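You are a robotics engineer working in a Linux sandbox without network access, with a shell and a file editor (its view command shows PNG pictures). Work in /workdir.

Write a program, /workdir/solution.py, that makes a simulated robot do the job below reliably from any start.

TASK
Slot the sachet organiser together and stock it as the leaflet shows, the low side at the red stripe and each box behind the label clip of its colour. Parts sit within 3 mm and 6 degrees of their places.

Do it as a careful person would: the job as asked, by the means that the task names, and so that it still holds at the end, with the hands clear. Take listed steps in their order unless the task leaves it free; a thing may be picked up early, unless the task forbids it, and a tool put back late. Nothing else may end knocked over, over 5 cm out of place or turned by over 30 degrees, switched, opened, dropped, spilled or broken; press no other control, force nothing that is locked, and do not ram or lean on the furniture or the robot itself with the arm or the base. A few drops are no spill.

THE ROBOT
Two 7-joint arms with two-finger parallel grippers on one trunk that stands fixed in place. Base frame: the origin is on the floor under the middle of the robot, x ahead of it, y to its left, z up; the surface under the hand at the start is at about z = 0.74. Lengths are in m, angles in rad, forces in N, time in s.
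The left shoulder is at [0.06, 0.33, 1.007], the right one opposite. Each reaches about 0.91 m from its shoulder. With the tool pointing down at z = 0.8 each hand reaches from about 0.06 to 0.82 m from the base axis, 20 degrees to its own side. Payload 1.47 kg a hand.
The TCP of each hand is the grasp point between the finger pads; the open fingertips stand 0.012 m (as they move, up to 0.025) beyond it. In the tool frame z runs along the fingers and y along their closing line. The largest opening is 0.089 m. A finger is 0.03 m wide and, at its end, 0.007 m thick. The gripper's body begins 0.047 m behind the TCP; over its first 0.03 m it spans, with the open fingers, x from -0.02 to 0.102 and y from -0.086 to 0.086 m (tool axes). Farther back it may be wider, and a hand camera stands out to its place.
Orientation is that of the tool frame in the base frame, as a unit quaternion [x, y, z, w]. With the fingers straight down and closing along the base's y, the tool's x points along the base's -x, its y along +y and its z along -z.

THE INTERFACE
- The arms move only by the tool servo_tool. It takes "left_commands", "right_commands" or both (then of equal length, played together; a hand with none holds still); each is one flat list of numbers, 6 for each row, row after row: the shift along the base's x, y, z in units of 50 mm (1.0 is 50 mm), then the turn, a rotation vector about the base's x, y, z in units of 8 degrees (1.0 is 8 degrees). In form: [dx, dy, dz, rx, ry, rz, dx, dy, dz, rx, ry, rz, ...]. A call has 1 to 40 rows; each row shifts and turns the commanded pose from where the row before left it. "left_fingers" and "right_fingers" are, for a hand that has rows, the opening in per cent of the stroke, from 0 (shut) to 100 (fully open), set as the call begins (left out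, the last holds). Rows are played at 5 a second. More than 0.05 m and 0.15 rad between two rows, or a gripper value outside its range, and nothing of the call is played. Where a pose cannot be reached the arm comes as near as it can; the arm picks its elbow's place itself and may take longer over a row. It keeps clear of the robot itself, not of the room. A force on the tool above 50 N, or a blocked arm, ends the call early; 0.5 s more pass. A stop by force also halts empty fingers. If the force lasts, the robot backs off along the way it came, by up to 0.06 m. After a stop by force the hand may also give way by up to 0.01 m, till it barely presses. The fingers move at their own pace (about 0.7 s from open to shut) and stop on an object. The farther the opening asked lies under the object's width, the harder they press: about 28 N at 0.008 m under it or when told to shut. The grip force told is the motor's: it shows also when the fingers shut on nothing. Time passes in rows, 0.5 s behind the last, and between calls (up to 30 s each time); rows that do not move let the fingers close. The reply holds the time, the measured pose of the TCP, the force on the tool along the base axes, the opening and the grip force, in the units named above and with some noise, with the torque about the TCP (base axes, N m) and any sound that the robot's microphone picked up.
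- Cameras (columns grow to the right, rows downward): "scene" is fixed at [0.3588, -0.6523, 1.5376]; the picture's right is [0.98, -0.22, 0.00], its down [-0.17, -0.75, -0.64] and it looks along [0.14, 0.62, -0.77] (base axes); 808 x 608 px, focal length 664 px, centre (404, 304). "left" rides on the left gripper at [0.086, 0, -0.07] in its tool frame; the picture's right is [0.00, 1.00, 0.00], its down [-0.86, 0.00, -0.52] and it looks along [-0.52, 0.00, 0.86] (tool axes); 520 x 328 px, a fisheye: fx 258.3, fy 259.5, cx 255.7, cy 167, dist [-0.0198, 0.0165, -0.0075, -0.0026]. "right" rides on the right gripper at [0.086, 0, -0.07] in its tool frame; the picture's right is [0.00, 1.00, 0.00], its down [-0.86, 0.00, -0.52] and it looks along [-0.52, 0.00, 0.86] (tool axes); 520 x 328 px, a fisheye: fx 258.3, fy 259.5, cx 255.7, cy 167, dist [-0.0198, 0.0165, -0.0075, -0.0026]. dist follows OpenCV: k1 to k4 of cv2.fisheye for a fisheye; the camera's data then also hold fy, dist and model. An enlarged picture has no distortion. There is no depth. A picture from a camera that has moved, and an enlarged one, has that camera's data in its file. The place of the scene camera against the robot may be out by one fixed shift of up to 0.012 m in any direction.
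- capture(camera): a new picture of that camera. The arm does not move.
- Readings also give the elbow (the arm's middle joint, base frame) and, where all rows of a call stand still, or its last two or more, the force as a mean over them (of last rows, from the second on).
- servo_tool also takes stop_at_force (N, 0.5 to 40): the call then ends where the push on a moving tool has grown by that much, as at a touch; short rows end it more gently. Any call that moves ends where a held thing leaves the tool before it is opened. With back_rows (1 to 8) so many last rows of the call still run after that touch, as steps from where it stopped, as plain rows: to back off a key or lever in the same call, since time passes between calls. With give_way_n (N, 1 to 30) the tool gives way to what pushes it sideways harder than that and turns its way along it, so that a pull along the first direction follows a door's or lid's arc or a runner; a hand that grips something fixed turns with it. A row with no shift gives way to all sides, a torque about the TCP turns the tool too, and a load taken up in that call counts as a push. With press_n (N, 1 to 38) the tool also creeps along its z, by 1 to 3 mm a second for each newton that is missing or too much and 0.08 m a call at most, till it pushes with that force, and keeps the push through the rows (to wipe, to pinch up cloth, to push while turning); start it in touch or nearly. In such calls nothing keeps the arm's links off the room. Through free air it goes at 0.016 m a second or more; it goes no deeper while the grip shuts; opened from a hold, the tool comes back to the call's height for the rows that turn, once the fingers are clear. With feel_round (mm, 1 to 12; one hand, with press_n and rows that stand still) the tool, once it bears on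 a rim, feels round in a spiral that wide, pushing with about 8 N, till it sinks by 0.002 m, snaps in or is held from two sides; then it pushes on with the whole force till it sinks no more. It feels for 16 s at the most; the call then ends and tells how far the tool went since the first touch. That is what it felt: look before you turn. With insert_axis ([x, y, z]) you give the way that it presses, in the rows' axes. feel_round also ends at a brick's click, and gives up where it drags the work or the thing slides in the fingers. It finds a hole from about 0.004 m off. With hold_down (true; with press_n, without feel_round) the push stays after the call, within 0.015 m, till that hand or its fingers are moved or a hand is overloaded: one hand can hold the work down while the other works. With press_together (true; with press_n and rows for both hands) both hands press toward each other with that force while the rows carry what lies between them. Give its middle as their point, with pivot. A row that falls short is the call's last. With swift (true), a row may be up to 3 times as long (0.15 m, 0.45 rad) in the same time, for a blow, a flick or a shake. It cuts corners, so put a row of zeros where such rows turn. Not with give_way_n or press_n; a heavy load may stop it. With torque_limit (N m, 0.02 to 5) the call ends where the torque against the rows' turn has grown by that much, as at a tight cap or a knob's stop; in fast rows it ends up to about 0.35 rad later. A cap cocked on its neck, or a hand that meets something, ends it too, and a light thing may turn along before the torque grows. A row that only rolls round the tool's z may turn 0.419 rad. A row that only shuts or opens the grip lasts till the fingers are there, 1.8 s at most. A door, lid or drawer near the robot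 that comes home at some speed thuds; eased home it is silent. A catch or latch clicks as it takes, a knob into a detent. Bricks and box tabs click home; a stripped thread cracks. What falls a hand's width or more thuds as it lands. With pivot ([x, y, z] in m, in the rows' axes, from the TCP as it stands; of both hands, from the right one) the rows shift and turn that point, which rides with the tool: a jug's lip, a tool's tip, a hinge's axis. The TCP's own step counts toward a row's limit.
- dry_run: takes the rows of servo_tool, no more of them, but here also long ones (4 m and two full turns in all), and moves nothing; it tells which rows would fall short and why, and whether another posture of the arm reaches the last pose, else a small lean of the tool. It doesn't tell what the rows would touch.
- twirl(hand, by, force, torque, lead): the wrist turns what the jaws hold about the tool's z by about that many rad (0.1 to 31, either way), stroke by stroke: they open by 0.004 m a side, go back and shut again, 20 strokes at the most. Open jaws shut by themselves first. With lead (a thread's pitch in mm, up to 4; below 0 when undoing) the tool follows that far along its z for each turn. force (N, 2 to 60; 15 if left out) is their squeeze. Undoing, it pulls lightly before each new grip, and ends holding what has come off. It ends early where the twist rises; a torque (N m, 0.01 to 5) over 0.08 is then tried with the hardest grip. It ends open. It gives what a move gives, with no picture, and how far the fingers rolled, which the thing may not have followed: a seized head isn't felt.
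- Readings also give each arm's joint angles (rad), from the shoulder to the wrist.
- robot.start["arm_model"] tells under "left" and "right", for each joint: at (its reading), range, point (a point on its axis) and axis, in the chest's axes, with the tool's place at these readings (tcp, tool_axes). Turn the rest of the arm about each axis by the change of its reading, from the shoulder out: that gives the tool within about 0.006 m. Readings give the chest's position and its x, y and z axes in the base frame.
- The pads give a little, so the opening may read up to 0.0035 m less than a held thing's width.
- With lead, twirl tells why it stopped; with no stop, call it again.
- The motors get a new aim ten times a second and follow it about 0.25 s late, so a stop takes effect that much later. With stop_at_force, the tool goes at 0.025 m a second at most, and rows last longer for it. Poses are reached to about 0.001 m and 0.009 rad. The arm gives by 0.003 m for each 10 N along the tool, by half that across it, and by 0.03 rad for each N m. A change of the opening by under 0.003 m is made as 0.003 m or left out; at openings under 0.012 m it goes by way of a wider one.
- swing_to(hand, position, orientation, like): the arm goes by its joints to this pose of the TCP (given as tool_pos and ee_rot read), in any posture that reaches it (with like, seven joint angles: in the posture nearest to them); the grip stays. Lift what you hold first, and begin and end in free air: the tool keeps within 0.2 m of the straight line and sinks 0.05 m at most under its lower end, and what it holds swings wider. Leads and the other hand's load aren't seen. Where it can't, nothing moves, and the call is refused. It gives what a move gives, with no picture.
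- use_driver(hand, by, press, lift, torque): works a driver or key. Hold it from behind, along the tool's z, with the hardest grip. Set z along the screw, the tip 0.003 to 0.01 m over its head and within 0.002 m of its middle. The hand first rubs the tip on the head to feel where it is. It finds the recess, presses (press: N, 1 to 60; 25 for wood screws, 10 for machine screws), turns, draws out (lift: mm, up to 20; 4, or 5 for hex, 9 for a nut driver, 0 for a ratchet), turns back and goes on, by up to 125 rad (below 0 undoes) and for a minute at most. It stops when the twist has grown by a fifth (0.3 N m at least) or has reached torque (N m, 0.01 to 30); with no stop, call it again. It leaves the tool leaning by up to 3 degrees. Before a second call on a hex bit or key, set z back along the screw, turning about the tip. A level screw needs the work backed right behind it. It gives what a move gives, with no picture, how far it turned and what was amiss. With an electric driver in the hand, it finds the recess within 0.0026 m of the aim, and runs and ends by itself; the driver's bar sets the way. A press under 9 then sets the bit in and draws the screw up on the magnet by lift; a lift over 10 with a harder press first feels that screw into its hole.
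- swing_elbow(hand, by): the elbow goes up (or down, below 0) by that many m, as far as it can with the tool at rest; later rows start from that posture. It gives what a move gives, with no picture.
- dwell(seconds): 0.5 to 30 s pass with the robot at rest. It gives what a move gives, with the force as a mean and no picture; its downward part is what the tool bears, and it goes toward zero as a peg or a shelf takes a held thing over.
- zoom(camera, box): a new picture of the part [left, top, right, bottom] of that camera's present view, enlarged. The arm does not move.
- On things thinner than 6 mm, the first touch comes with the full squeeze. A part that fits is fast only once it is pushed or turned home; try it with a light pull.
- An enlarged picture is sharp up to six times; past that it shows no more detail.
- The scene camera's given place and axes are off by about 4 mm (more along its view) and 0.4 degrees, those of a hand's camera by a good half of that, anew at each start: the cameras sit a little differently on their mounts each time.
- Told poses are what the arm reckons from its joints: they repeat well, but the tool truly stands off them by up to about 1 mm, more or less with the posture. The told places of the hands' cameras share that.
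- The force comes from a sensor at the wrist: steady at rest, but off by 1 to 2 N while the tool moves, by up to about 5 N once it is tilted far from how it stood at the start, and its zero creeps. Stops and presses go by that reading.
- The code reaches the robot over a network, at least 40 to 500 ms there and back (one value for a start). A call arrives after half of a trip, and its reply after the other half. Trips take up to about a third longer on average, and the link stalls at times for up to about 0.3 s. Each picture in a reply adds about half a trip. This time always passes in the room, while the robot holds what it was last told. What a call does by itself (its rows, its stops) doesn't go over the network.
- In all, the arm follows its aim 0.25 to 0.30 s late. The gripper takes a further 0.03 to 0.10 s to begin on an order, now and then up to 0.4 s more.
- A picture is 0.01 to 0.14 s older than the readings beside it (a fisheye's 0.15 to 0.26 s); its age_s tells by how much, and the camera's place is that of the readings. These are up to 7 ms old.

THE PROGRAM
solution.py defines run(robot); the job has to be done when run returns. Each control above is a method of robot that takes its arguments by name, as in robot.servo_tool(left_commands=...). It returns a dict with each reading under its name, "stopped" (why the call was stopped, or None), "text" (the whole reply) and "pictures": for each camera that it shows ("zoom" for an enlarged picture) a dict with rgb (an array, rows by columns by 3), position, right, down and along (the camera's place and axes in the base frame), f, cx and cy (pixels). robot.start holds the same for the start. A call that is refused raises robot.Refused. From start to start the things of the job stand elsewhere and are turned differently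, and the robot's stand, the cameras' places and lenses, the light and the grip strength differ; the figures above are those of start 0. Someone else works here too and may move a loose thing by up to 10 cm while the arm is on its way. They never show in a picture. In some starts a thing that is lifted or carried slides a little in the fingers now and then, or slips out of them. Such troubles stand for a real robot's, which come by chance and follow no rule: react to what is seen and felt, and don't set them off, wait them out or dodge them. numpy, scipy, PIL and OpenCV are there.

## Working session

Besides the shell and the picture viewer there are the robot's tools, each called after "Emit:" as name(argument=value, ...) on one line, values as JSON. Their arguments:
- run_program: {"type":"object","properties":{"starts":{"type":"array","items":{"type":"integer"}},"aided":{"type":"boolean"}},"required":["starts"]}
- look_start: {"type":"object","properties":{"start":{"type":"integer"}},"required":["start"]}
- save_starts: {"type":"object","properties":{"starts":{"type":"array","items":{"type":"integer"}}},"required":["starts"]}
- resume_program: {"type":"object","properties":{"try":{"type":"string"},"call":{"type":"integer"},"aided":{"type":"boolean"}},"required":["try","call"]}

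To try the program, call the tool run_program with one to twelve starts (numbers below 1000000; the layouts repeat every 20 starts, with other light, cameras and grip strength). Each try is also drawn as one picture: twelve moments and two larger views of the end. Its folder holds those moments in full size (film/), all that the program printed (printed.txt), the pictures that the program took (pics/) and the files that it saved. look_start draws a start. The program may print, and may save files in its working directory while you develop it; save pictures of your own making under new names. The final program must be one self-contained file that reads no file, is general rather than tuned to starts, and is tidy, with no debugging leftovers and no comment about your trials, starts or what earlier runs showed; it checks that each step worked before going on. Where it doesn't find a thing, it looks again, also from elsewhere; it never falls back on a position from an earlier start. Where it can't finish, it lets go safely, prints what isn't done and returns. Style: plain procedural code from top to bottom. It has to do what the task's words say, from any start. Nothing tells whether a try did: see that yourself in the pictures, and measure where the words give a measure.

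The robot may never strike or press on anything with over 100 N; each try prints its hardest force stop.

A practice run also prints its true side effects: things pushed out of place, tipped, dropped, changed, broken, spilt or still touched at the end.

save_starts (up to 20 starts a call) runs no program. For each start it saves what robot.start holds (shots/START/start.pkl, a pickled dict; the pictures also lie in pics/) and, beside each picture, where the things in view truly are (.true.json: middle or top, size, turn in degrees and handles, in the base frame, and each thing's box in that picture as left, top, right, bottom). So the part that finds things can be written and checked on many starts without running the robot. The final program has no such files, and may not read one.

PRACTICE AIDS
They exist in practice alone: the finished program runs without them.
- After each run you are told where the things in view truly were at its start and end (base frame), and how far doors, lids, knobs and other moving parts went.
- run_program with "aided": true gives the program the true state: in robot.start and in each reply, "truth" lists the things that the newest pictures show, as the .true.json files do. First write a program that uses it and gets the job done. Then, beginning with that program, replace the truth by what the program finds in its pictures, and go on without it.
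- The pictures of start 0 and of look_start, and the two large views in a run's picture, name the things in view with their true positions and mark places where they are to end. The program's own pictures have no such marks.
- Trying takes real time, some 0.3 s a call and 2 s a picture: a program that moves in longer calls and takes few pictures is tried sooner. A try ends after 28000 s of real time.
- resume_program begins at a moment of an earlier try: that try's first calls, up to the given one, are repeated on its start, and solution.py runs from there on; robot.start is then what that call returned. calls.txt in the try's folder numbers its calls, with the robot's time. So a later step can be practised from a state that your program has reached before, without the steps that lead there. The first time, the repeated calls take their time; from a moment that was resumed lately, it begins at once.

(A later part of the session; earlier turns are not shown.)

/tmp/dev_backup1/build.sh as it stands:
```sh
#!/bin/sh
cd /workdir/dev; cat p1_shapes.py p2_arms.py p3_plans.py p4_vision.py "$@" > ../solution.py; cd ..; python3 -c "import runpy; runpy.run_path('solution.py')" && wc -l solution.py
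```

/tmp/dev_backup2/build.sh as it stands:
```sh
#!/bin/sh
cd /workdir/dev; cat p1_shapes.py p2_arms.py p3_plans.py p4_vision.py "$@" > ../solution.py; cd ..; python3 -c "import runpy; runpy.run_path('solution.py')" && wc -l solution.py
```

```bash
cd /workdir; ls; ls dev; wc -l dev/p*.py; cat dev/build.sh
```

```text
dev
pics
runs
shots
solution.py
start0
basic.py
build.sh
cfg.py
data.py
dbg.py
meas.py
p1_shapes.py
p2_arms.py
p3_plans.py
p4_vision.py
p4b_fallen.py
p5_job.py
replay.py
sets.py
sum.py
sum2.py
t_box.py
t_cal.py
t_cal2.py
t_cal3.py
t_col.py
t_drop.py
t_fall.py
t_fall0.py
t_find.py
t_hand.py
t_hand2.py
t_insp.py
t_lie.py
t_nb.py
t_plan.py
t_rec.py
t_show.py
t_syn.py
t_true.py
tile.py
truth.py
vis.py
x1.py
x2.py
x3.py
x4.py
x5.py
x6.py
x7.py
  360 dev/p1_shapes.py
  184 dev/p2_arms.py
  325 dev/p3_plans.py
  366 dev/p4_vision.py
  130 dev/p4b_fallen.py
  380 dev/p5_job.py
 1745 total
#!/bin/sh
cd /workdir/dev; cat p1_shapes.py p2_arms.py p3_plans.py p4_vision.py p4b_fallen.py "$@" > ../solution.py; cd ..; python3 -c "import runpy; runpy.run_path('solution.py')" && wc -l solution.py
```

```bash
cd /workdir; cat dev/p1*.py; cat dev/p2*.py
```

```text
"""Slots the sachet organiser together and stocks it, in the order of its leaflet.

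Every thing is a small 3D model whose edges are fitted to pictures from the hand cameras.
Poses are 4 x 4 matrices in the robot's base frame. A model's origin is the middle of its
underside, its x runs along it and the fingers normally close along its y.
"""
from functools import cache
from itertools import product
from types import SimpleNamespace

import cv2
import numpy as np
from scipy.spatial import ConvexHull, cKDTree
from scipy.spatial.transform import Rotation

MM = 0.001
DEG = np.pi / 180
HANDS = ("left", "right")
TABLE = 0.74


# ---------------------------------------------------------------- poses

def shift(x=0.0, y=0.0, z=0.0):
    pose = np.eye(4)
    pose[:3, 3] = x, y, z
    return pose


def turn(x=0.0, y=0.0, z=0.0):
    pose = np.eye(4)
    pose[:3, :3] = Rotation.from_rotvec([x, y, z]).as_matrix()
    return pose


def nudges(steps):
    """The poses for rows of a shift (first three numbers) and a turn (last three)."""
    poses = np.tile(np.eye(4), (len(steps), 1, 1))
    poses[:, :3, 3], poses[:, :3, :3] = steps[:, :3], Rotation.from_rotvec(steps[:, 3:]).as_matrix()
    return poses


def nudge(step):
    return nudges(np.array([step]))[0]


def difference(a, b):
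    """The nudge that takes pose a to pose b, in a's own axes."""
    between = inverse(a) @ b
    return np.r_[between[:3, 3], Rotation.from_matrix(between[:3, :3]).as_rotvec()]


def distance(a, b):
    return np.linalg.norm(a[:3, 3] - b[:3, 3])


def near(a, b, reach, degrees):
    step = difference(a, b)
    return np.linalg.norm(step[:3]) < reach and np.linalg.norm(step[3:]) < degrees * DEG


def inverse(pose):
    return np.linalg.inv(pose)


def apply(pose, points):
    return points @ pose[:3, :3].T + pose[:3, 3]


def unit(vectors):
    return vectors / np.maximum(np.linalg.norm(vectors, axis=-1, keepdims=True), 1e-12)


def heading(pose):
    return np.arctan2(pose[1, 0], pose[0, 0])


def wrap(angle):
    return (angle + np.pi) % (2 * np.pi) - np.pi


def pointing_down(yaw, lean=0.0):
    """Fingers down with the camera on the side of yaw; a positive lean raises the camera."""
    return turn(z=yaw) @ turn(x=np.pi) @ turn(y=lean)


# ---------------------------------------------------------------- models (drawn in mm)

SLOTS_X = (-106.5, -35.5, 35.5, 106.5)
CELLS_X = (-71.0, 0.0, 71.0)
RAILS_Y = (-57.0, 0.0, 57.0)
RAIL_HEIGHTS = (50.0, 68.0, 86.0)
BASE_TOP = 14.0
TAB = 8.0
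RECESS = 5.0
CLIP_SLOT, HEADER_SLOT = 13.0, 22.0
BOXES = {"short box": (55, 74.4, 8), "tall box": (81, 112, 5)}


def block(x, y, z):
    return np.array([(i, j, k) for i in x for j in y for k in z], float)


def planes_of(corners):
    """The faces of a convex solid as rows (normal, offset), padded to eight; inside is negative."""
    faces = np.unique(np.round(ConvexHull(corners).equations, 6) + 0.0, axis=0)
    return np.resize(faces, (8, 4))


def model(edges, pieces, hulls):
    """Edges as closely spaced points, fine convex pieces for hiding them, rough hulls for the rest."""
    points, directions = [], []
    for a, b in np.array(edges, float):
        length = np.linalg.norm(b - a)
        count = max(2, int(length / 3))
        if length > 2.5:
            points += [a + (b - a) * t for t in np.linspace(1.2 / length, 1 - 1.2 / length, count)]
            directions += [(b - a) / length] * count
    corners = np.concatenate(hulls) * MM
    return SimpleNamespace(
        points=np.array(points) * MM, directions=np.array(directions),
        pieces=np.array([planes_of(piece * MM) for piece in pieces]),
        hulls=np.array([planes_of(hull * MM) for hull in hulls]),
        corners=corners, radius=np.linalg.norm(corners - corners.mean(0), axis=1).max() + 2 * MM)


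def outline(x, y, z, corner=0.0):
    """The straight sides of a level rectangle with rounded corners."""
    return ([[(x[0] + corner, j, z), (x[1] - corner, j, z)] for j in y]
            + [[(i, y[0] + corner, z), (i, y[1] - corner, z)] for i in x])


def block_edges(corners):
    return [[corners[i], corners[i + step]] for step in (1, 2, 4) for i in range(8) if not i & step]


def prism_edges(ring, half):
    """The edges of a ring of (x, z) points drawn out along y."""
    edges = [[(x, -half, z), (x, half, z)] for x, z in ring]
    for (x0, z0), (x1, z1) in zip(ring, ring[1:] + ring[:1]):
        edges += [[(x0, y, z0), (x1, y, z1)] for y in (-half, half)]
    return np.array(edges)


def plate_model(under, over, hull):
    """A 5 mm plate between two profiles of (x, z) points, both drawn from left to right."""
    ring = under + over[::-1]
    cuts = sorted({x for x, _ in ring})
    pieces = []
    for left, right in zip(cuts, cuts[1:]):
        pieces.append(np.array([
            (x, y, np.interp(x, *np.transpose(profile)))
            for x in (left + 0.01, right - 0.01) for y in (-2.5, 2.5) for profile in (under, over)]))
    return model(prism_edges(ring, 2.5), pieces, [np.array([(x, y, z) for x, z in hull for y in (-2.5, 2.5)], float)])


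def notch(x, width, floor, rim):
    """Profile points of a notch with a 2 mm lead-in; rim gives the edge's height at an x."""
    a, b = x - width / 2, x + width / 2
    lead = 2 * np.sign(floor - rim(x))
    return [(a - 2, rim(a - 2)), (a, rim(a) + lead), (a, floor),
            (b, floor), (b, rim(b) + lead), (b + 2, rim(b + 2))]


def wall_top(x):
    return TAB + 68 + x * 18 / 57


def wall_model():
    under = [(-70, TAB), (-40, TAB), (-40, 1.5), (-38.5, 0), (38.5, 0), (40, 1.5), (40, TAB), (70, TAB)]
    over = [(-70, wall_top(-70) - 2), (-68, wall_top(-68))]
    for x, height in zip(RAILS_Y, RAIL_HEIGHTS):
        over += notch(x, 6, TAB + height / 2 - 0.5, wall_top)
    over += [(68, wall_top(68)), (70, wall_top(70) - 2)]
    return plate_model(under, over, [(-70, 0), (70, 0), (70, wall_top(68)), (-70, wall_top(-70))])


def rail_model(height, recesses, width):
    under, over = [(-120, 2), (-118, 0)], [(-120, height - 2), (-118, height)]
    for x in SLOTS_X:
        under += notch(x, 6, height / 2 + 0.5, lambda _: 0)
    for x in recesses:
        over += notch(x, width, height - RECESS, lambda _: height)
    under += [(118, 0), (120, 2)]
    over += [(118, height), (120, height - 2)]
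    return plate_model(under, over, [(-120, 0), (120, 0), (120, height), (-120, height)])


def blocks_model(*blocks):
    return model([edge for corners in blocks for edge in block_edges(corners)], blocks, blocks)


def slotted_clip_model():
    ring = [(-6, 0), (-3, 0), (-3, CLIP_SLOT), (3, CLIP_SLOT), (3, 0), (6, 0), (6, 22), (-6, 22)]
    pieces = [block((-17, 17), y, z) for y, z in (((-6, -3), (0, 22)), ((3, 6), (0, 22)), ((-6, 6), (CLIP_SLOT, 22)))]
    return model(prism_edges(ring, 17)[..., [1, 0, 2]], pieces, [block((-17, 17), (-6, 6), (0, 22))])


def box_model(body, height, rows):
    """A carton with rows of sachets standing out of it, each with a white seam on top."""
    solids = [block((-28, 28), (-20, 20), (0, body)), block((-25.5, 25.5), (-17, 17), (body, height))]
    tops = [[(-25.5, y, height), (25.5, y, height)] for y in np.linspace(-16.5, 16.5, rows)]
    return model(block_edges(solids[0]) + outline((-25.5, 25.5), (-17, 17), height)[2:] + tops, solids, solids)


def board_model(length, width, height, slots, marks=()):
    """A board whose slots, given as (x, y, half length, half width), have a 1.5 mm lead-in."""
    x, y = (-length / 2, length / 2), (-width / 2, width / 2)
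    edges = outline(x, y, height, 6) + list(marks)
    for (i, j, a, b), lead in product(slots, (0, 1.5)):
        edges += outline((i - a - lead, i + a + lead), (j - b - lead, j + b + lead), height - 1.5 + lead)
    return model(edges, [block(x, y, (0, height - 1.5))], [block(x, y, (0, height))])


def fingertip(opening):
    """How far the fingertips stand beyond the TCP; they move out as the fingers close."""
    return np.sqrt((55 * MM) ** 2 - (opening / 2 - 9 * MM) ** 2) - 30 * MM


@cache
def gripper_model(opening):
    """The gripper in its tool frame, for an opening in whole mm."""
    pad, tip = opening / 2, fingertip(opening * MM) / MM
    linkage = [(0, -90), (0, tip - 44), (53 + 0.39 * opening, tip - 64 - 0.18 * opening), (pad + 20, tip - 44)]
    finger = [block((-16, 16), (pad, pad + 7), (tip - 42, tip)),
              block((-9, 9), (pad, pad + 13.5), (tip - 46, tip - 8)),
              np.array([(x, y, z) for x in (-17, 17) for y, z in linkage])]
    rest = [block((-30, 30), (-52, 52), (-150, -49)), block((30, 104), (-17, 17), (-125, -62)),
            block((-58, -30), (-22, 22), (-125, -82)), block((-50, 50), (-50, 50), (-260, -150))]
    return blocks_model(*finger, *[corners * (1, -1, 1) for corners in finger], *rest)


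def pads_model(opening):
    """The two edges of each open finger pad that stand out against the table, in the tool frame."""
    pad, tip = opening / 2 / MM, fingertip(opening) / MM
    edges = [[(-12, y, tip - 1.4), (10, y, tip - 1.4)] for y in (-pad, pad)]
    edges += [[(-14.65, y, tip - 5), (-14.65, y, tip - 32)] for y in (-pad, pad)]
    palm = [block((-19, 19), (-pad, pad), (-75, -60))]
    return model(edges, palm, palm)


MODELS = {
    "base": board_model(250, 160, BASE_TOP, [(x, 0, 2.9, 40.4) for x in SLOTS_X],
                        outline((-100, 100), (-78, -72), BASE_TOP)[1:]),
    "wall rack": board_model(110, 160, 16, [(0, y, 40.6, 3.1) for y in (-60, -20, 20, 60)]),
    "rail rack": board_model(256, 156, 16, [(0, y, 120.6, 3.1) for y in (-60, -20, 20)]),
    "wall": wall_model(),
    "low rail": rail_model(RAIL_HEIGHTS[0], CELLS_X, 35.4),
    "medium rail": rail_model(RAIL_HEIGHTS[1], CELLS_X, 35.4),
    "tall rail": rail_model(RAIL_HEIGHTS[2], (0,), 61.4),
    "header": blocks_model(block((-30, 30), (-6, 6), (0, 30)), block((-70, 70), (-2.5, 2.5), (30, 77))),
    "clip": blocks_model(block((-17, 17), (-6, 6), (0, 22))),
    **{kind: box_model(*sizes) for kind, sizes in BOXES.items()},
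}

PLATES = ("wall", "low rail", "medium rail", "tall rail", "header")

# What the two racks hold, and where.
RACKS = {
    "wall rack": [(f"wall {i + 1}", "wall", shift(0, y * MM, 8 * MM)) for i, y in enumerate((60, 20, -20, -60))],
    "rail rack": [("low rail", "low rail", shift(0, -60 * MM, 4 * MM)),
                  ("medium rail", "medium rail", shift(0, -20 * MM, 4 * MM)),
                  ("tall rail", "tall rail", shift(0, 20 * MM, 4 * MM)),
                  ("header", "header", shift(0, 60 * MM, 16 * MM))],
}

# The leaflet's plan, left to right as seen from the red stripe.
FRONT_ROW = ("green", "red", "pink")
BACK_ROW = ("brown", "blue", "yellow")


def leaflet():
    """The leaflet's steps, each with the seats on the base that it fills."""
    def seat(x, y, z):
        return shift(x * MM, y * MM, (BASE_TOP + z) * MM)

    rows = list(zip((FRONT_ROW, BACK_ROW), RAILS_Y, RAIL_HEIGHTS))
    return [
        {f"slot {i + 1}": seat(x, 0, -TAB) @ turn(z=np.pi / 2) for i, x in enumerate(SLOTS_X)},
        *[{f"{size} rail": seat(0, y, 0)} for size, y in zip(("tall", "medium", "low"), RAILS_Y[::-1])],
        {f"{colour} clip": seat(x, y, height - RECESS - CLIP_SLOT)
         for colours, y, height in rows for colour, x in zip(colours, CELLS_X)},
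        {"header": seat(0, RAILS_Y[2], RAIL_HEIGHTS[2] - RECESS - HEADER_SLOT)},
        *[{f"{colour} box": seat(x, y + RAILS_Y[2] / 2, 0) for colour, x in zip(colours, CELLS_X)}
          for colours, y, _ in rows[::-1]],
    ]


STEPS = leaflet()
SEATS = {name: seat for step in STEPS for name, seat in step.items()}


def new_thing(name, kind, pose, carrier=None):
    return SimpleNamespace(name=name, kind=kind, model=MODELS[kind], pose=pose, carrier=carrier,
                           tries=0, misses=[], checked=False)


def placed(thing, pose):
    return SimpleNamespace(**{**vars(thing), "pose": pose})


def load_of(job, name):
    return [thing for thing in job.things.values() if thing.carrier == name]


def seated(job, name):
    """The part that is in the seat of this name, if any."""
    goal = job.things["base"].pose @ SEATS[name]
    return next((part for part in load_of(job, "base") if distance(part.pose, goal) < 0.1 * MM), None)


def open_seats(job, names):
    return [name for name in names if not seated(job, name)]


def strays_of(job):
    """The parts that are on the base, but not in a seat."""
    names = [part.name for name in SEATS if (part := seated(job, name))]
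    return [part for part in load_of(job, "base") if part.name not in names]


def spare_parts(job):
    """The parts that are on the table or in a rack."""
    return [part for part in job.things.values() if part.kind not in BOARDS and part.carrier in (None, *RACKS)]


def goals_for(job, name):
    """The poses in which a part fills a seat: a wall has just one, the others may be either way round."""
    goal = job.things["base"].pose @ SEATS[name]
    return [goal, goal @ turn(z=np.pi)] if name in job.things else [goal]


def all_but(job, things):
    return [other for other in job.things.values() if all(other.name != thing.name for thing in things)]


def corners_of(thing):
    return apply(thing.pose, thing.model.corners)


def middle_of(kind):
    corners = MODELS[kind].corners
    return (corners.min(0) + corners.max(0)) / 2


def middle_pose(thing):
    return thing.pose @ shift(*middle_of(thing.kind))


def over_base(job, part):
    x, y = (inverse(job.things["base"].pose) @ middle_pose(part))[:2, 3]
    return abs(x) < 125 * MM and abs(y) < 80 * MM


def rests(kind):
    """The poses in which a kind of part can rest on a level top, with its middle over the origin."""
    tips = [turn(), turn(x=np.pi / 2), turn(x=-np.pi / 2)]
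    tips += [] if kind in PLATES else [turn(y=np.pi / 2), turn(y=-np.pi / 2), turn(x=np.pi)]
    centred = [tip @ shift(*-middle_of(kind)) for tip in tips]
    return [shift(z=-apply(pose, MODELS[kind].corners)[:, 2].min()) @ pose for pose in centred]


# ---------------------------------------------------------------- the arms

SHOULDERS = {"left": np.array([0.06, 0.33, 1.007]), "right": np.array([0.06, -0.33, 1.007])}
SIDES = {"left": 1, "right": -1}
OTHER = {"left": "right", "right": "left"}
UPPER_ARM, UPPER_ARM_KINK = np.hypot(0.293, 0.0525), np.arctan2(0.0525, 0.293)
FOREARM, FOREARM_KINK = np.hypot(0.3425, 0.0775), np.arctan2(0.0775, 0.3425)
WRIST_OFFSET, WRIST_TO_TCP = 0.076, 0.2468
LONGEST_SPAN = 0.644
STROKE = 0.089

# How far over the tallest thing the TCP stays in a straight move, and in a swing, which may sag on its way.
MOVE_ROOM, SWING_ROOM = 0.06, 0.105


def dot(a, b):
    return np.sum(a * b, -1)


def angle_about(axis, a, b):
    return np.arctan2(dot(np.cross(a, b), axis), dot(a, b))


def posture(hand, tools):
    """Joint angles with the elbow on top, and the span from shoulder to wrist, for tool poses."""
    side, along = tools[..., :3, 0], tools[..., :3, 2]
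    wrist = tools[..., :3, 3] - WRIST_TO_TCP * along - SHOULDERS[hand]
    forearm = unit(wrist * (1, 1, 0))
    for _ in range(6):
        offset = unit(forearm - along * dot(forearm, along)[..., None])
        x, y, z = np.moveaxis(wrist - WRIST_OFFSET * offset, -1, 0)
        azimuth, span = np.arctan2(y, x), np.sqrt(x * x + y * y + z * z)
        bend = np.arccos(np.clip((span ** 2 - UPPER_ARM ** 2 - FOREARM ** 2) / (2 * UPPER_ARM * FOREARM), -1, 1))
        lift = (np.arctan2(np.hypot(x, y), z) - UPPER_ARM_KINK
                - np.arctan2(FOREARM * np.sin(bend), UPPER_ARM + FOREARM * np.cos(bend)))
        elbow = bend + UPPER_ARM_KINK + FOREARM_KINK
        level = np.sin(lift + elbow)
        forearm = np.stack([level * np.cos(azimuth), level * np.sin(azimuth), np.cos(lift + elbow)], -1)
    across = np.stack([-np.sin(azimuth), np.cos(azimuth), 0 * azimuth], -1)
    mirror = -SIDES[hand]
    return np.stack([mirror * azimuth, lift, 0 * lift, elbow,
                     mirror * angle_about(forearm, across, np.cross(forearm, along)),
                     np.arccos(np.clip(dot(forearm, along), -1, 1)),
                     mirror * angle_about(along, offset, side)], -1), span


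def strain(hand, tools):
    """How near tool poses come to the arm's limits: 0 is easy, over 1 is out of reach."""
    angles, span = posture(hand, tools)
    joints = np.abs(np.moveaxis(angles, -1, 0))
    limits = [(span, 0.58, LONGEST_SPAN), (span, 0.26, 0.17), (joints[0], 1.3, 2.0), (joints[4], 1.2, 2.6),
              (joints[5], 0.7, 0.3), (joints[5], 2.3, 2.8), (joints[6], 2.3, 2.9)]
    return np.max([np.maximum((value - easy) / (limit - easy), 0) for value, easy, limit in limits], 0)


def eased(hand, tool, about=None):
    """The pose, tipped outward about the TCP or another place by as few degrees as bring it within reach."""
    pivot = shift(*(tool if about is None else about)[:3, 3])
    axis = np.cross(unit((tool[:3, 3] - SHOULDERS[hand]) * (1, 1, 0)), (0, 0, 1))
    tools = pivot @ nudges(np.outer(np.linspace(0, 40 * DEG, 21), np.r_[0, 0, 0, axis])) @ inverse(pivot) @ tool
    return tools[np.argmin(np.maximum(posture(hand, tools)[1], 0.63))]


def tool_pose(job, hand):
    pose = shift(*job.reply[f"{hand}_tool_pos"])
    pose[:3, :3] = Rotation.from_quat(job.reply[f"{hand}_ee_rot"]).as_matrix()
    return pose


def opening_of(job, hand):
    return job.reply[f"{hand}_width"]


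def follow(job, hand, path, opening=None, force=None):
    """Goes along the poses in straight rows, or until it feels the force; tells whether it got there.

    A move that feels its way starts from the measured pose, which takes out the arm's standing error.
    """
    rows = []
    for start, goal in zip([tool_pose(job, hand) if force else job.aims[hand], *path], path):
        way = goal[:3, 3] - start[:3, 3]
        twist = Rotation.from_matrix(goal[:3, :3] @ start[:3, :3].T).as_rotvec()
        count = int(max(np.linalg.norm(way) / 0.04, np.linalg.norm(twist) / 0.14)) + 1
        rows += [np.r_[way / 0.05, twist / (8 * DEG)] / count] * count
    options = {} if force is None else {"stop_at_force": force}
    if opening is not None:
        options[f"{hand}_fingers"] = float(np.clip(100 * opening / STROKE, 0, 100))
    for first in range(0, len(rows), 40):
        job.reply = job.robot.servo_tool(**{f"{hand}_commands": np.ravel(rows[first:first + 40]).tolist()}, **options)
        if job.reply["stopped"]:
            break
    arrived = not job.reply["stopped"] and distance(tool_pose(job, hand), path[-1]) < 10 * MM
    job.aims[hand] = path[-1] if arrived else tool_pose(job, hand)
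    return arrived


def move(job, hand, goal, opening=None, force=None):
    return follow(job, hand, [goal], opening, force)


def set_fingers(job, hand, opening):
    move(job, hand, job.aims[hand], opening)


def press(job, hand, depth=0.0, **options):
    """Lets the tool creep down, with time enough for the depth, until it bears on something."""
    rows = int(np.clip(8 + depth / (2.5 * MM), 8, 40))
    job.reply = job.robot.servo_tool(**{f"{hand}_commands": [0] * 6 * rows}, insert_axis=[0, 0, -1], **options)
    job.aims[hand] = tool_pose(job, hand)


def swing(job, hand, goal):
    """Goes to the goal by the joints, which also puts the elbow back on top."""
    angles = np.clip(posture(hand, goal)[0], -3.05, 3.05)
    try:
        job.reply = job.robot.swing_to(hand=hand, position=goal[:3, 3].tolist(), like=angles.tolist(),
                                       orientation=Rotation.from_matrix(goal[:3, :3]).as_quat().tolist())
    except job.robot.Refused:
        return follow(job, hand, glide(hand, job.aims[hand], goal))
    job.aims[hand] = tool_pose(job, hand) if job.reply["stopped"] else goal
    return not job.reply["stopped"]


def glide(hand, start, goal):
    """A straight path between two poses that turns the way round that the wrist allows."""
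    spin = wrap(heading(goal @ inverse(start)))
    paths = []
    for angle in (spin, spin - 2 * np.pi * np.sign(spin)):
        rest = difference(start, turn(z=-angle) @ goal)[3:]
        count = int(max(distance(start, goal) / 0.035, (abs(angle) + np.linalg.norm(rest)) / 0.12)) + 1
        path = np.array([turn(z=t * angle) @ start @ turn(*t * rest) for t in np.arange(1, count + 1) / count])
        path[:, :3, 3] = np.linspace(start[:3, 3], goal[:3, 3], count + 1)[1:]
        paths.append([eased(hand, pose) for pose in path[:-1]] + [goal])
    return min(paths, key=lambda path: np.abs(np.diff(posture(hand, np.array([start, *path]))[0][:, 6])).sum())


def skyline(job):
    """The height of the tallest thing that stands on the table."""
    return max(corners_of(thing)[:, 2].max() for thing in job.things.values() if thing.carrier not in HANDS)


def at_height(pose, z):
    return shift(z=max(z - pose[2, 3], 0)) @ pose


def rise(job, hand):
    """Takes an empty hand straight up out from between things, and on to a height for a swing."""
    start, clear = job.aims[hand], skyline(job) + SWING_ROOM
    if start[2, 3] < clear - 5 * MM:
        follow(job, hand, [at_height(start, min(start[2, 3] + 0.04, clear)), eased(hand, at_height(start, clear))])


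def park(job, hand):
    rest = shift(0.25, 0.62 * SIDES[hand], 1.08) @ pointing_down(SIDES[hand])
    if distance(job.aims[hand], rest) > 0.02:
        rise(job, hand)
        swing(job, hand, rest)


def go_to(job, hand, goal):
    """Brings an empty hand over everything to the goal or above it, with the other arm out of the way."""
    park(job, OTHER[hand])
    job.hand = hand
    rise(job, hand)
    high, low = (eased(hand, at_height(goal, skyline(job) + room)) for room in (SWING_ROOM, MOVE_ROOM))
    if swing(job, hand, high) and distance(high, low) > 0.01:
        move(job, hand, low)


def carry(job, hand, part, grip, goal):
    """Lifts the held part just over everything and brings the tool to the goal or above it."""
    hanging = np.vstack([apply(inverse(grip), part.model.corners), gripper_model(round(STROKE / MM)).corners])
    start, floor = job.aims[hand], skyline(job) + 0.015

    def lifted(pose):
        for _ in range(3):
            pose = eased(hand, shift(z=max(floor - apply(pose, hanging)[:, 2].min(), 0)) @ pose)
        return pose

    top = lifted(start)
    straight = shift(z=min(top[2, 3] - start[2, 3], 0.03)) @ start
    return follow(job, hand, [straight, top, *map(lifted, glide(hand, top, lifted(goal)))])
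```

```bash
cd /workdir; cat dev/p3*.py
```

```text
# ---------------------------------------------------------------- choosing grips

# Grips from above: the top's height, the widths at turns of the jaws, places along the part
# and depths of the fingertips under the top, the best first.
TOP_GRIPS = {
    "wall": (wall_top(0), {0: 5}, (0, -25, 25, -40, 40), (34, 26, 18)),
    "low rail": (RAIL_HEIGHTS[0], {0: 5}, (0, -12, 12, -65, 65), (28, 20)),
    "medium rail": (RAIL_HEIGHTS[1], {0: 5}, (0, -12, 12, -65, 65), (28, 20)),
    "tall rail": (RAIL_HEIGHTS[2], {0: 5}, (0, -12, 12, -65, 65), (32, 24)),
    "header": (75, {0: 5}, (0, -20, 20, -50, 50), (32, 22)),
    "clip": (22, {0: 12, 90: 34}, (0, -8, 8), (18, 14, 10)),
    "short box": (75, {0: 40, 90: 56}, (0, -8, 8), (24, 18, 12, 8)),
    "tall box": (112, {0: 40, 90: 56}, (0, -8, 8), (28, 22, 16, 12, 8)),
}

# For a fallen plate: places along it for a grip on its edges, and places (x, z) for a grip on its faces.
RAIL_RIM = [(-100, 25), (-70, 18), (0, 18), (70, 18), (100, 25)]
FALLEN_GRIPS = {
    "wall": ((0, -14, -28, -42), [(-52, 35), (-20, 18), (20, 18), (52, 28), (52, 70)]),
    "low rail": (range(-90, 91, 18), RAIL_RIM),
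    "medium rail": (range(-90, 91, 18), RAIL_RIM),
    "tall rail": ((-12, 0, 12), RAIL_RIM + [(-100, 65), (100, 65)]),
    "header": ((-52, -15, 0, 15, 52), [(-52, 52), (52, 52)]),
}

# How far over its seat a part first meets the organiser.
ENTRY = {"wall": 8 * MM, "low rail": 50 * MM, "medium rail": 68 * MM, "tall rail": 86 * MM, "header": 30 * MM,
         "clip": 18 * MM, "short box": 72 * MM, "tall box": 90 * MM}
PLAY, LEAST_PLAY = 8 * MM, 2 * MM
MOST_TRIES = 10


def top_grips(kind):
    top, widths, places, depths = TOP_GRIPS[kind]
    for (yaw, width), x, depth, lean in product(widths.items(), places, depths, range(-40, 41, 10)):
        z = (wall_top(x) if kind == "wall" else top) - depth
        tip = turn(z=yaw * DEG) @ shift(x * MM, 0, z * MM) @ pointing_down(0, lean * DEG)
        yield tip, width, abs(x) / 15 + 2 * (depths[0] / depth - 1)


def fallen_grips(kind):
    """Grips on the edges of a plate that lies flat, and from all sides on the faces of one that leans."""
    (across, rim), points = FALLEN_GRIPS[kind], MODELS[kind].points / MM
    for x, side in product(across, (-1, 1)):
        z = points[np.abs(points[:, 0] - x) < 15, 2]
        tip = shift(x * MM, -1.8 * side * MM, (z.min() + z.max()) / 2 * MM) @ turn(x=side * np.pi / 2)
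        yield tip, np.ptp(z), 4 + abs(x) / 30 + max(np.ptp(z) - 73, 0) / 4
    for (x, z), lean in product(rim, range(0, 360, 30)):
        yield shift(x * MM, 0, z * MM) @ pointing_down(0, lean * DEG), 5, 6 + abs(x) / 20


def corner_grips(kind):
    """Grips from all round a block; with the slanting ones it can be tipped from one face to the next."""
    (height, widths), slants = TOP_GRIPS[kind][:2], np.array([0, 30, 45, 60, 90]) * DEG
    for (yaw, width), side, end, slant in product(widths.items(), (-1, 1), (-1, 1), slants):
        sides = np.array([widths[90 - yaw], height])
        x, z = np.maximum(16 * np.array([np.cos(slant), np.sin(slant)]) + 1, sides - 24) - sides / 2
        lean = -side * (slant if end > 0 else np.pi - slant)
        place = shift(side * x * MM, 0, (height / 2 + end * z) * MM)
        yield turn(z=yaw * DEG) @ place @ pointing_down(0, lean), width, 5


@cache
def grips_for(kind):
    """Ways to hold a kind of part: the tool's pose in the part's frame, the width and a cost."""
    grips = []
    for tip, width, cost in [*top_grips(kind), *(fallen_grips if kind in PLATES else corner_grips)(kind)]:
        lowest_corner = tip[2, 3] - 16 * MM * abs(tip[2, 0])
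        if kind in BOXES and tip[2, 2] < 0 and lowest_corner > (BOXES[kind][0] + 2) * MM:
            width -= 5  # The fingers meet only the sachets.
        for flip in (0, np.pi):
            pose = tip @ turn(z=flip) @ shift(z=-fingertip(width * MM))
            grip = SimpleNamespace(pose=pose, width=width * MM, opening=min(width * MM + 2 * PLAY, STROKE), cost=cost)
            if gap(points_of(pose, grip.opening), MODELS[kind].pieces) > MM:
                grips.append(grip)
    return grips


def points_of(tool, opening):
    return apply(tool, gripper_model(round(opening / MM)).points)


def gaps(points, solids):
    """About how far each point is from each of some convex solids."""
    faces = np.reshape(solids, (-1, 8, 4))
    return (faces[..., :3] @ points.T + faces[..., 3:]).max(1)


def gap(points, solids):
    return gaps(points, solids).min(initial=1)


def gap_between(a, b):
    return min(gap(apply(one.pose, one.model.points), other.model.hulls @ inverse(other.pose))
               for one, other in ((a, b), (b, a)))


def crowding(room):
    return np.inf if room < 0.5 * MM else 4 * max(1 - room / (7 * MM), 0) ** 2


def efforts(hand, tools):
    """The cost of holding the tool in each of the poses, endless where it can't or its camera hangs too low."""
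    load, lean = strain(hand, tools), np.arccos(np.clip(-tools[..., 2, 2], -1, 1))
    return np.where((load < 1) & (tools[..., 2, 0] > -0.6), 2 * load ** 2 + (lean / (35 * DEG)) ** 2, np.inf)


def obstacles(job, part, pose):
    """The other things round a pose, as solids that reach down to the table."""
    solids = [planes @ inverse(thing.pose) for thing in all_but(job, [part]) for planes in thing.model.hulls
              if distance(thing.pose, pose) < 0.35]
    return np.array([np.resize(planes[planes[:, 2] > -0.5], (8, 4)) for planes in solids])


def room_for(tool, opening, solids):
    points = points_of(tool, opening)
    close = solids[gaps(points[::8], solids).min(1) < 0.03]
    return min(points[:, 2].min() + MM - TABLE, gap(points[points[:, 2] < TABLE + 0.16], close))


def grip_poses(kind):
    return np.array([grip.pose for grip in grips_for(kind)])


def shunned(part, pose, tools):
    """The cost of being turned like tools that have failed with the part near this pose."""
    return sum(5 * np.maximum(np.sum(tools[..., :3, :3] * miss[:3, :3], (-1, -2)) - 2, 0)
               for miss in part.misses if distance(miss, pose) < 0.15)


def costs_at(job, part, pose, lift=0.03, taking=True):
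    """For each hand and grip, the cost of taking the part from a pose or of lowering it there by the lift."""
    grips, solids, tools = grips_for(part.kind), obstacles(job, part, pose), pose @ grip_poses(part.kind)
    costs = np.array([np.maximum(efforts(hand, tools), efforts(hand, shift(z=lift) @ tools)) for hand in HANDS])
    costs[:, (np.abs(tools[:, 2, 1]) > (0.95 if taking else 0.1)) | (tools[:, 2, 2] > -0.2)] = np.inf
    for i in np.flatnonzero(costs.min(0) < np.inf):
        crowded = crowding(room_for(tools[i], grips[i].opening, solids)) if taking else np.inf
        if crowded > 4:
            crowded = 6 * taking + crowding(room_for(tools[i], grips[i].width + 2 * LEAST_PLAY, solids))
        costs[:, i] += grips[i].cost / 2 + crowded
    return costs + shunned(part, pose, tools)


def cheapest(costs):
    return np.unravel_index(np.argmin(costs), np.shape(costs))


def new_plan(part, cost, hand, grip, goal, way):
    return SimpleNamespace(part=part, cost=cost, hand=HANDS[hand], grip=grips_for(part.kind)[grip], goal=goal,
                           way=way, choice=(hand, grip))


def directly(job, part, takes, goals, puts):
    """One hand takes the part to one of the goals."""
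    costs = takes + puts + np.array([[0.2 * (hand != job.hand)] for hand in HANDS])
    goal, hand, grip = cheapest(costs)
    return new_plan(part, costs.min(), hand, grip, goals[goal], "directly")


def free_places(job, part, stuck=None):
    """The three roomiest places on the table among the things, away from any stuck part, at eight headings."""
    middles = np.array([thing.pose[:2, 3] for thing in job.things.values() if thing.carrier not in HANDS])
    points = GRID[::4, ::4].reshape(-1, 2)
    points = points[np.all((points > middles.min(0)) & (points < np.minimum(middles.max(0), (0.62, 1))), 1)]
    points = points[np.abs(points[:, 1]) < 0.45]
    others = np.concatenate([apply(thing.pose, thing.model.points) for thing in all_but(job, [part])])
    room = np.minimum(cKDTree(others[:, :2]).query(points)[0], 0.09) - 0.05 * np.abs(points[:, 1])
    if stuck:
        room[np.linalg.norm(points - middle_pose(stuck)[:2, 3], axis=1) < 0.25] = -1
    for _ in range(3):
        best = points[room.argmax()]
        room[np.linalg.norm(points - best, axis=1) < 0.15] = -1
        yield from (shift(*best, TABLE) @ turn(z=yaw * DEG) for yaw in range(0, 360, 45))


def table_costs(job, part, pose):
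    """The costs of the grips on a part that rests on the table, with the room that it has there itself."""
    room = gap(apply(pose, part.model.points), obstacles(job, part, pose))
    return costs_at(job, part, pose) + crowding(room - 5 * MM)


def by_table(job, part, takes, puts, stuck=None):
    """A hand sets the part down where it can be taken better, and no less upright than it was."""
    poses, tippings, plans = grip_poses(part.kind), [], []
    for rest in rests(part.kind):
        slopes = (rest @ poses)[:, 2]
        handy = (slopes[:, 0] > -0.6) & (np.abs(slopes[:, 1]) < 0.1) & (slopes[:, 2] < -0.6)
        tippings.append(np.where(handy, 1 - rest[2, 2], 2))
    for place, rest in product(free_places(job, part, stuck), rests(part.kind)):
        if rest[2, 2] > part.pose[2, 2] - 0.7:
            there = table_costs(job, part, place @ rest)
            lying = np.min(puts, (0, 2))[::-1, None] if part.kind in PLATES else 30 * np.min(tippings, 0)
            onward = there + (puts if rest[2, 2] > 0.9 else 30 + lying)
            cost = (takes + there).min() + min(onward.min(), 150)
            plans.append(new_plan(part, cost, *cheapest(takes + there), place @ rest, "by table"))
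    return min(plans, key=lambda plan: plan.cost)


def by_hand(job, part, takes, goals, puts):
    """One hand takes the part and passes it to the other one, which takes it to one of the goals."""
    tips = [turn()] + [turn(*angle * DEG * axis) for angle in (-90, -45, 45, 90) for axis in np.eye(3)[:2]]
    meetings = np.array([shift(x, 0, skyline(job) + 0.16) @ turn(z=yaw * DEG) @ tip @ shift(*-middle_of(part.kind))
                         for x, yaw, tip in product((0.36, 0.46), range(0, 360, 30), tips)])
    tools = meetings[:, None] @ grip_poses(part.kind)
    wrists = tools[..., 1, 3] - 0.2 * tools[..., 1, 2]
    there = [efforts(hand, tools) + np.where(wrists * SIDES[hand] > 0.02, 0, np.inf) for hand in HANDS]
    options = []
    for giver, a in np.argwhere(takes < np.inf):
        costs = takes[giver, a] + there[giver][:, [a]] + there[1 - giver] + puts[:, 1 - giver].min(0)
        options += [(cost, giver, a, b, costs[:, b].argmin()) for b, cost in enumerate(costs.min(0)) if cost < np.inf]
    for cost, giver, a, b, meeting in sorted(options):
        if side_by_side(part.kind, a, b):
            plan = new_plan(part, cost, giver, a, meetings[meeting], "by hand")
            plan.then = new_plan(part, cost, 1 - giver, b, goals[puts[:, 1 - giver, b].argmin()], "directly")
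            return plan
    return new_plan(part, np.inf, 0, 0, None, "by hand")


@cache
def side_by_side(kind, a, b):
    """Whether two hands have room for each other with these two grips on a part."""
    first, second = (grips_for(kind)[i] for i in (a, b))
    if distance(first.pose @ shift(z=-0.2), second.pose @ shift(z=-0.2)) < 0.2:
        return False
    solids = gripper_model(round(first.opening / MM)).hulls @ inverse(first.pose)
    return gap(points_of(second.pose, second.opening), solids) > 0.015


def choose(job, part, board, goals):
    """The best plan for bringing the part to one of the goals on a board; its cost is endless if there is none."""
    takes = costs_at(job, part, part.pose)
    puts = np.array([costs_at(job, part, goal, ENTRY[part.kind] + 5 * MM, False) for goal in goals])
    plan = directly(job, part, takes, goals, puts)
    if plan.cost > 12 and takes.min() < np.inf and puts.min() < np.inf:
        relay = by_hand(job, part, takes, goals, puts) if part.kind in PLATES else by_table(job, part, takes, puts)
        if relay.cost == np.inf and part.tries < MOST_TRIES:
            relay = by_table(job, part, takes, puts)
        relay.cost += 8
        plan = min(plan, relay, key=lambda option: option.cost)
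    plan.board = job.things[board]
    return plan


def plan_for(job, name):
    """The best plan for filling a seat; of the walls, any will do, but one that is out of its rack goes first."""
    parts = [part for part in strays_of(job) + spare_parts(job) if part.kind == "wall"]
    plans = [choose(job, part, "base", goals_for(job, name))
             for part in ([job.things[name]] if name in job.things else parts)]
    return min(plans, key=lambda plan: (plan.cost == np.inf, plan.part.carrier in RACKS, plan.cost))


def plan_away(job, part, stuck):
    """The best plan for getting a part out of the way: a plate off the base into its rack, else onto the table."""
    for rack, places in RACKS.items():
        for home in [job.things[rack].pose @ place for name, _, place in places if name == part.name]:
            plan = choose(job, part, rack, [home, home @ turn(z=np.pi)])
            if part.carrier == "base" and plan.cost < np.inf:
                return plan
    return by_table(job, part, costs_at(job, part, part.pose), np.zeros((1, 2, 1)), stuck)


def pushing_tools(points, way):
    """Poses of a shut hand with its fingertips just behind a part's points, and how far off its middle each is."""
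    tools, lanes = [], []
    for lane, spin, lean in product((0, -12 * MM, 12 * MM), range(0, 360, 45), range(-40, 41, 20)):
        ahead = points[np.argsort(np.abs(np.cross(points - points.mean(0), way)[:, 2] - lane))[:len(points) // 12]]
        rear = ahead[ahead @ way < np.min(ahead @ way) + 4 * MM].mean(0)
        tool = pointing_down(np.arctan2(way[1], way[0]) + spin * DEG, lean * DEG)
        hand = points_of(tool, 0)
        tips = hand[hand[:, 2] < hand[:, 2].min() + 5 * MM]
        foot = np.r_[tips[:, :2].mean(0), tips[:, 2].min() + 1.5 * MM] + way * np.ptp(tips @ way) / 2
        tools.append(shift(*rear - foot - 10 * MM * way) @ tool)
        lanes.append(abs(lane) / (4 * MM) + spin % 90 / 15)
    return np.array(tools), np.array(lanes)


def by_push(job, part):
    """A hand with shut fingers shoves a fallen part along to where it has more room, or is easier to reach."""
    points, solids = apply(part.pose, part.model.points), obstacles(job, part, part.pose)
    own, best = part.model.hulls @ inverse(part.pose), new_plan(part, np.inf, 0, 0, None, "by push")
    for bearing, length in product(np.arange(0, 360, 15) * DEG, (0.04, 0.08)):
        way = turn(z=heading(part.pose) + bearing)[:3, 0]
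        slides = np.array([shift(*way * t) for t in np.linspace(0, length, 9)])
        rooms, goal = [gap(apply(slide, points), solids) for slide in slides], slides[-1] @ part.pose
        x, y, _ = apply(slides[-1], points.mean(0))
        if min(rooms) < min(rooms[0], 0) - 2 * MM or (x - 0.5) * way[0] > 0.2 * abs(way[0]) + 1e-3:
            continue
        tools, costs = pushing_tools(points, way)
        paths = np.array([shift(z=0.04), *slides, shift(*way * (length + 10 * MM))])[:, None] @ tools
        costs = (costs + [efforts(hand, paths[[0, 1, -1]]).max(0) for hand in HANDS] + 3 * shunned(part, goal, tools)
                 + min(costs_at(job, part, goal).min(), 25) - 100 * min(rooms[-1], 0.05)
                 + 60 * np.hypot(x - 0.5, 0.35 * y) + 4 * abs(np.sin(2 * bearing)))
        for hand, i in np.argwhere(costs < best.cost):
            if costs[hand, i] < best.cost and gap(points_of(tools[i], 0), own) > 2 * MM:
                cost = costs[hand, i] + crowding(min(room_for(pose, 0, solids) for pose in paths[:, i])) / 2
                if cost < best.cost:
                    best = new_plan(part, cost, hand, 0, goal, "by push")
                    best.path = paths[:, i]
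    return best


def room_making(job, stuck, undo):
    """Plans for freeing a part: the parts round it go first where that helps, else a shove does."""
    blockers = [part for part in spare_parts(job) if part is not stuck and gap_between(part, stuck) < 0.08]
    blockers = sorted(blockers + undo, key=lambda part: gap_between(part, stuck))
    plans = [plan for part in blockers if (plan := plan_away(job, part, stuck)).cost < np.inf]
    left = all_but(job, [plan.part for plan in plans] + (load_of(job, "base") if undo else []))
    if costs_at(SimpleNamespace(things=dict(enumerate(left))), stuck, stuck.pose).min() < np.inf:
        yield from plans
    if stuck.carrier not in RACKS and stuck.tries < MOST_TRIES:
        yield by_push(job, stuck)
    yield from plans


def next_plans(job, step):
    """Plans for the next move, the most wanted first: to fill the hardest seat, or else to make room for that."""
    plans = sorted((plan_for(job, name) for name in open_seats(job, step)), key=lambda plan: -plan.cost)
    strays = strays_of(job)
    yield from (plan for plan in plans if not strays or any(plan.part is stray for stray in strays))
    yield from (plan_away(job, stray, stray) for stray in strays)
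    last = max((i for i, names in enumerate(STEPS) if len(open_seats(job, names)) < len(names)), default=-1)
    undo = STEPS[last] if last > (-1 if strays else STEPS.index(step)) else []
    yield from room_making(job, (strays or [plans[0].part])[0], [part for name in undo if (part := seated(job, name))])
```

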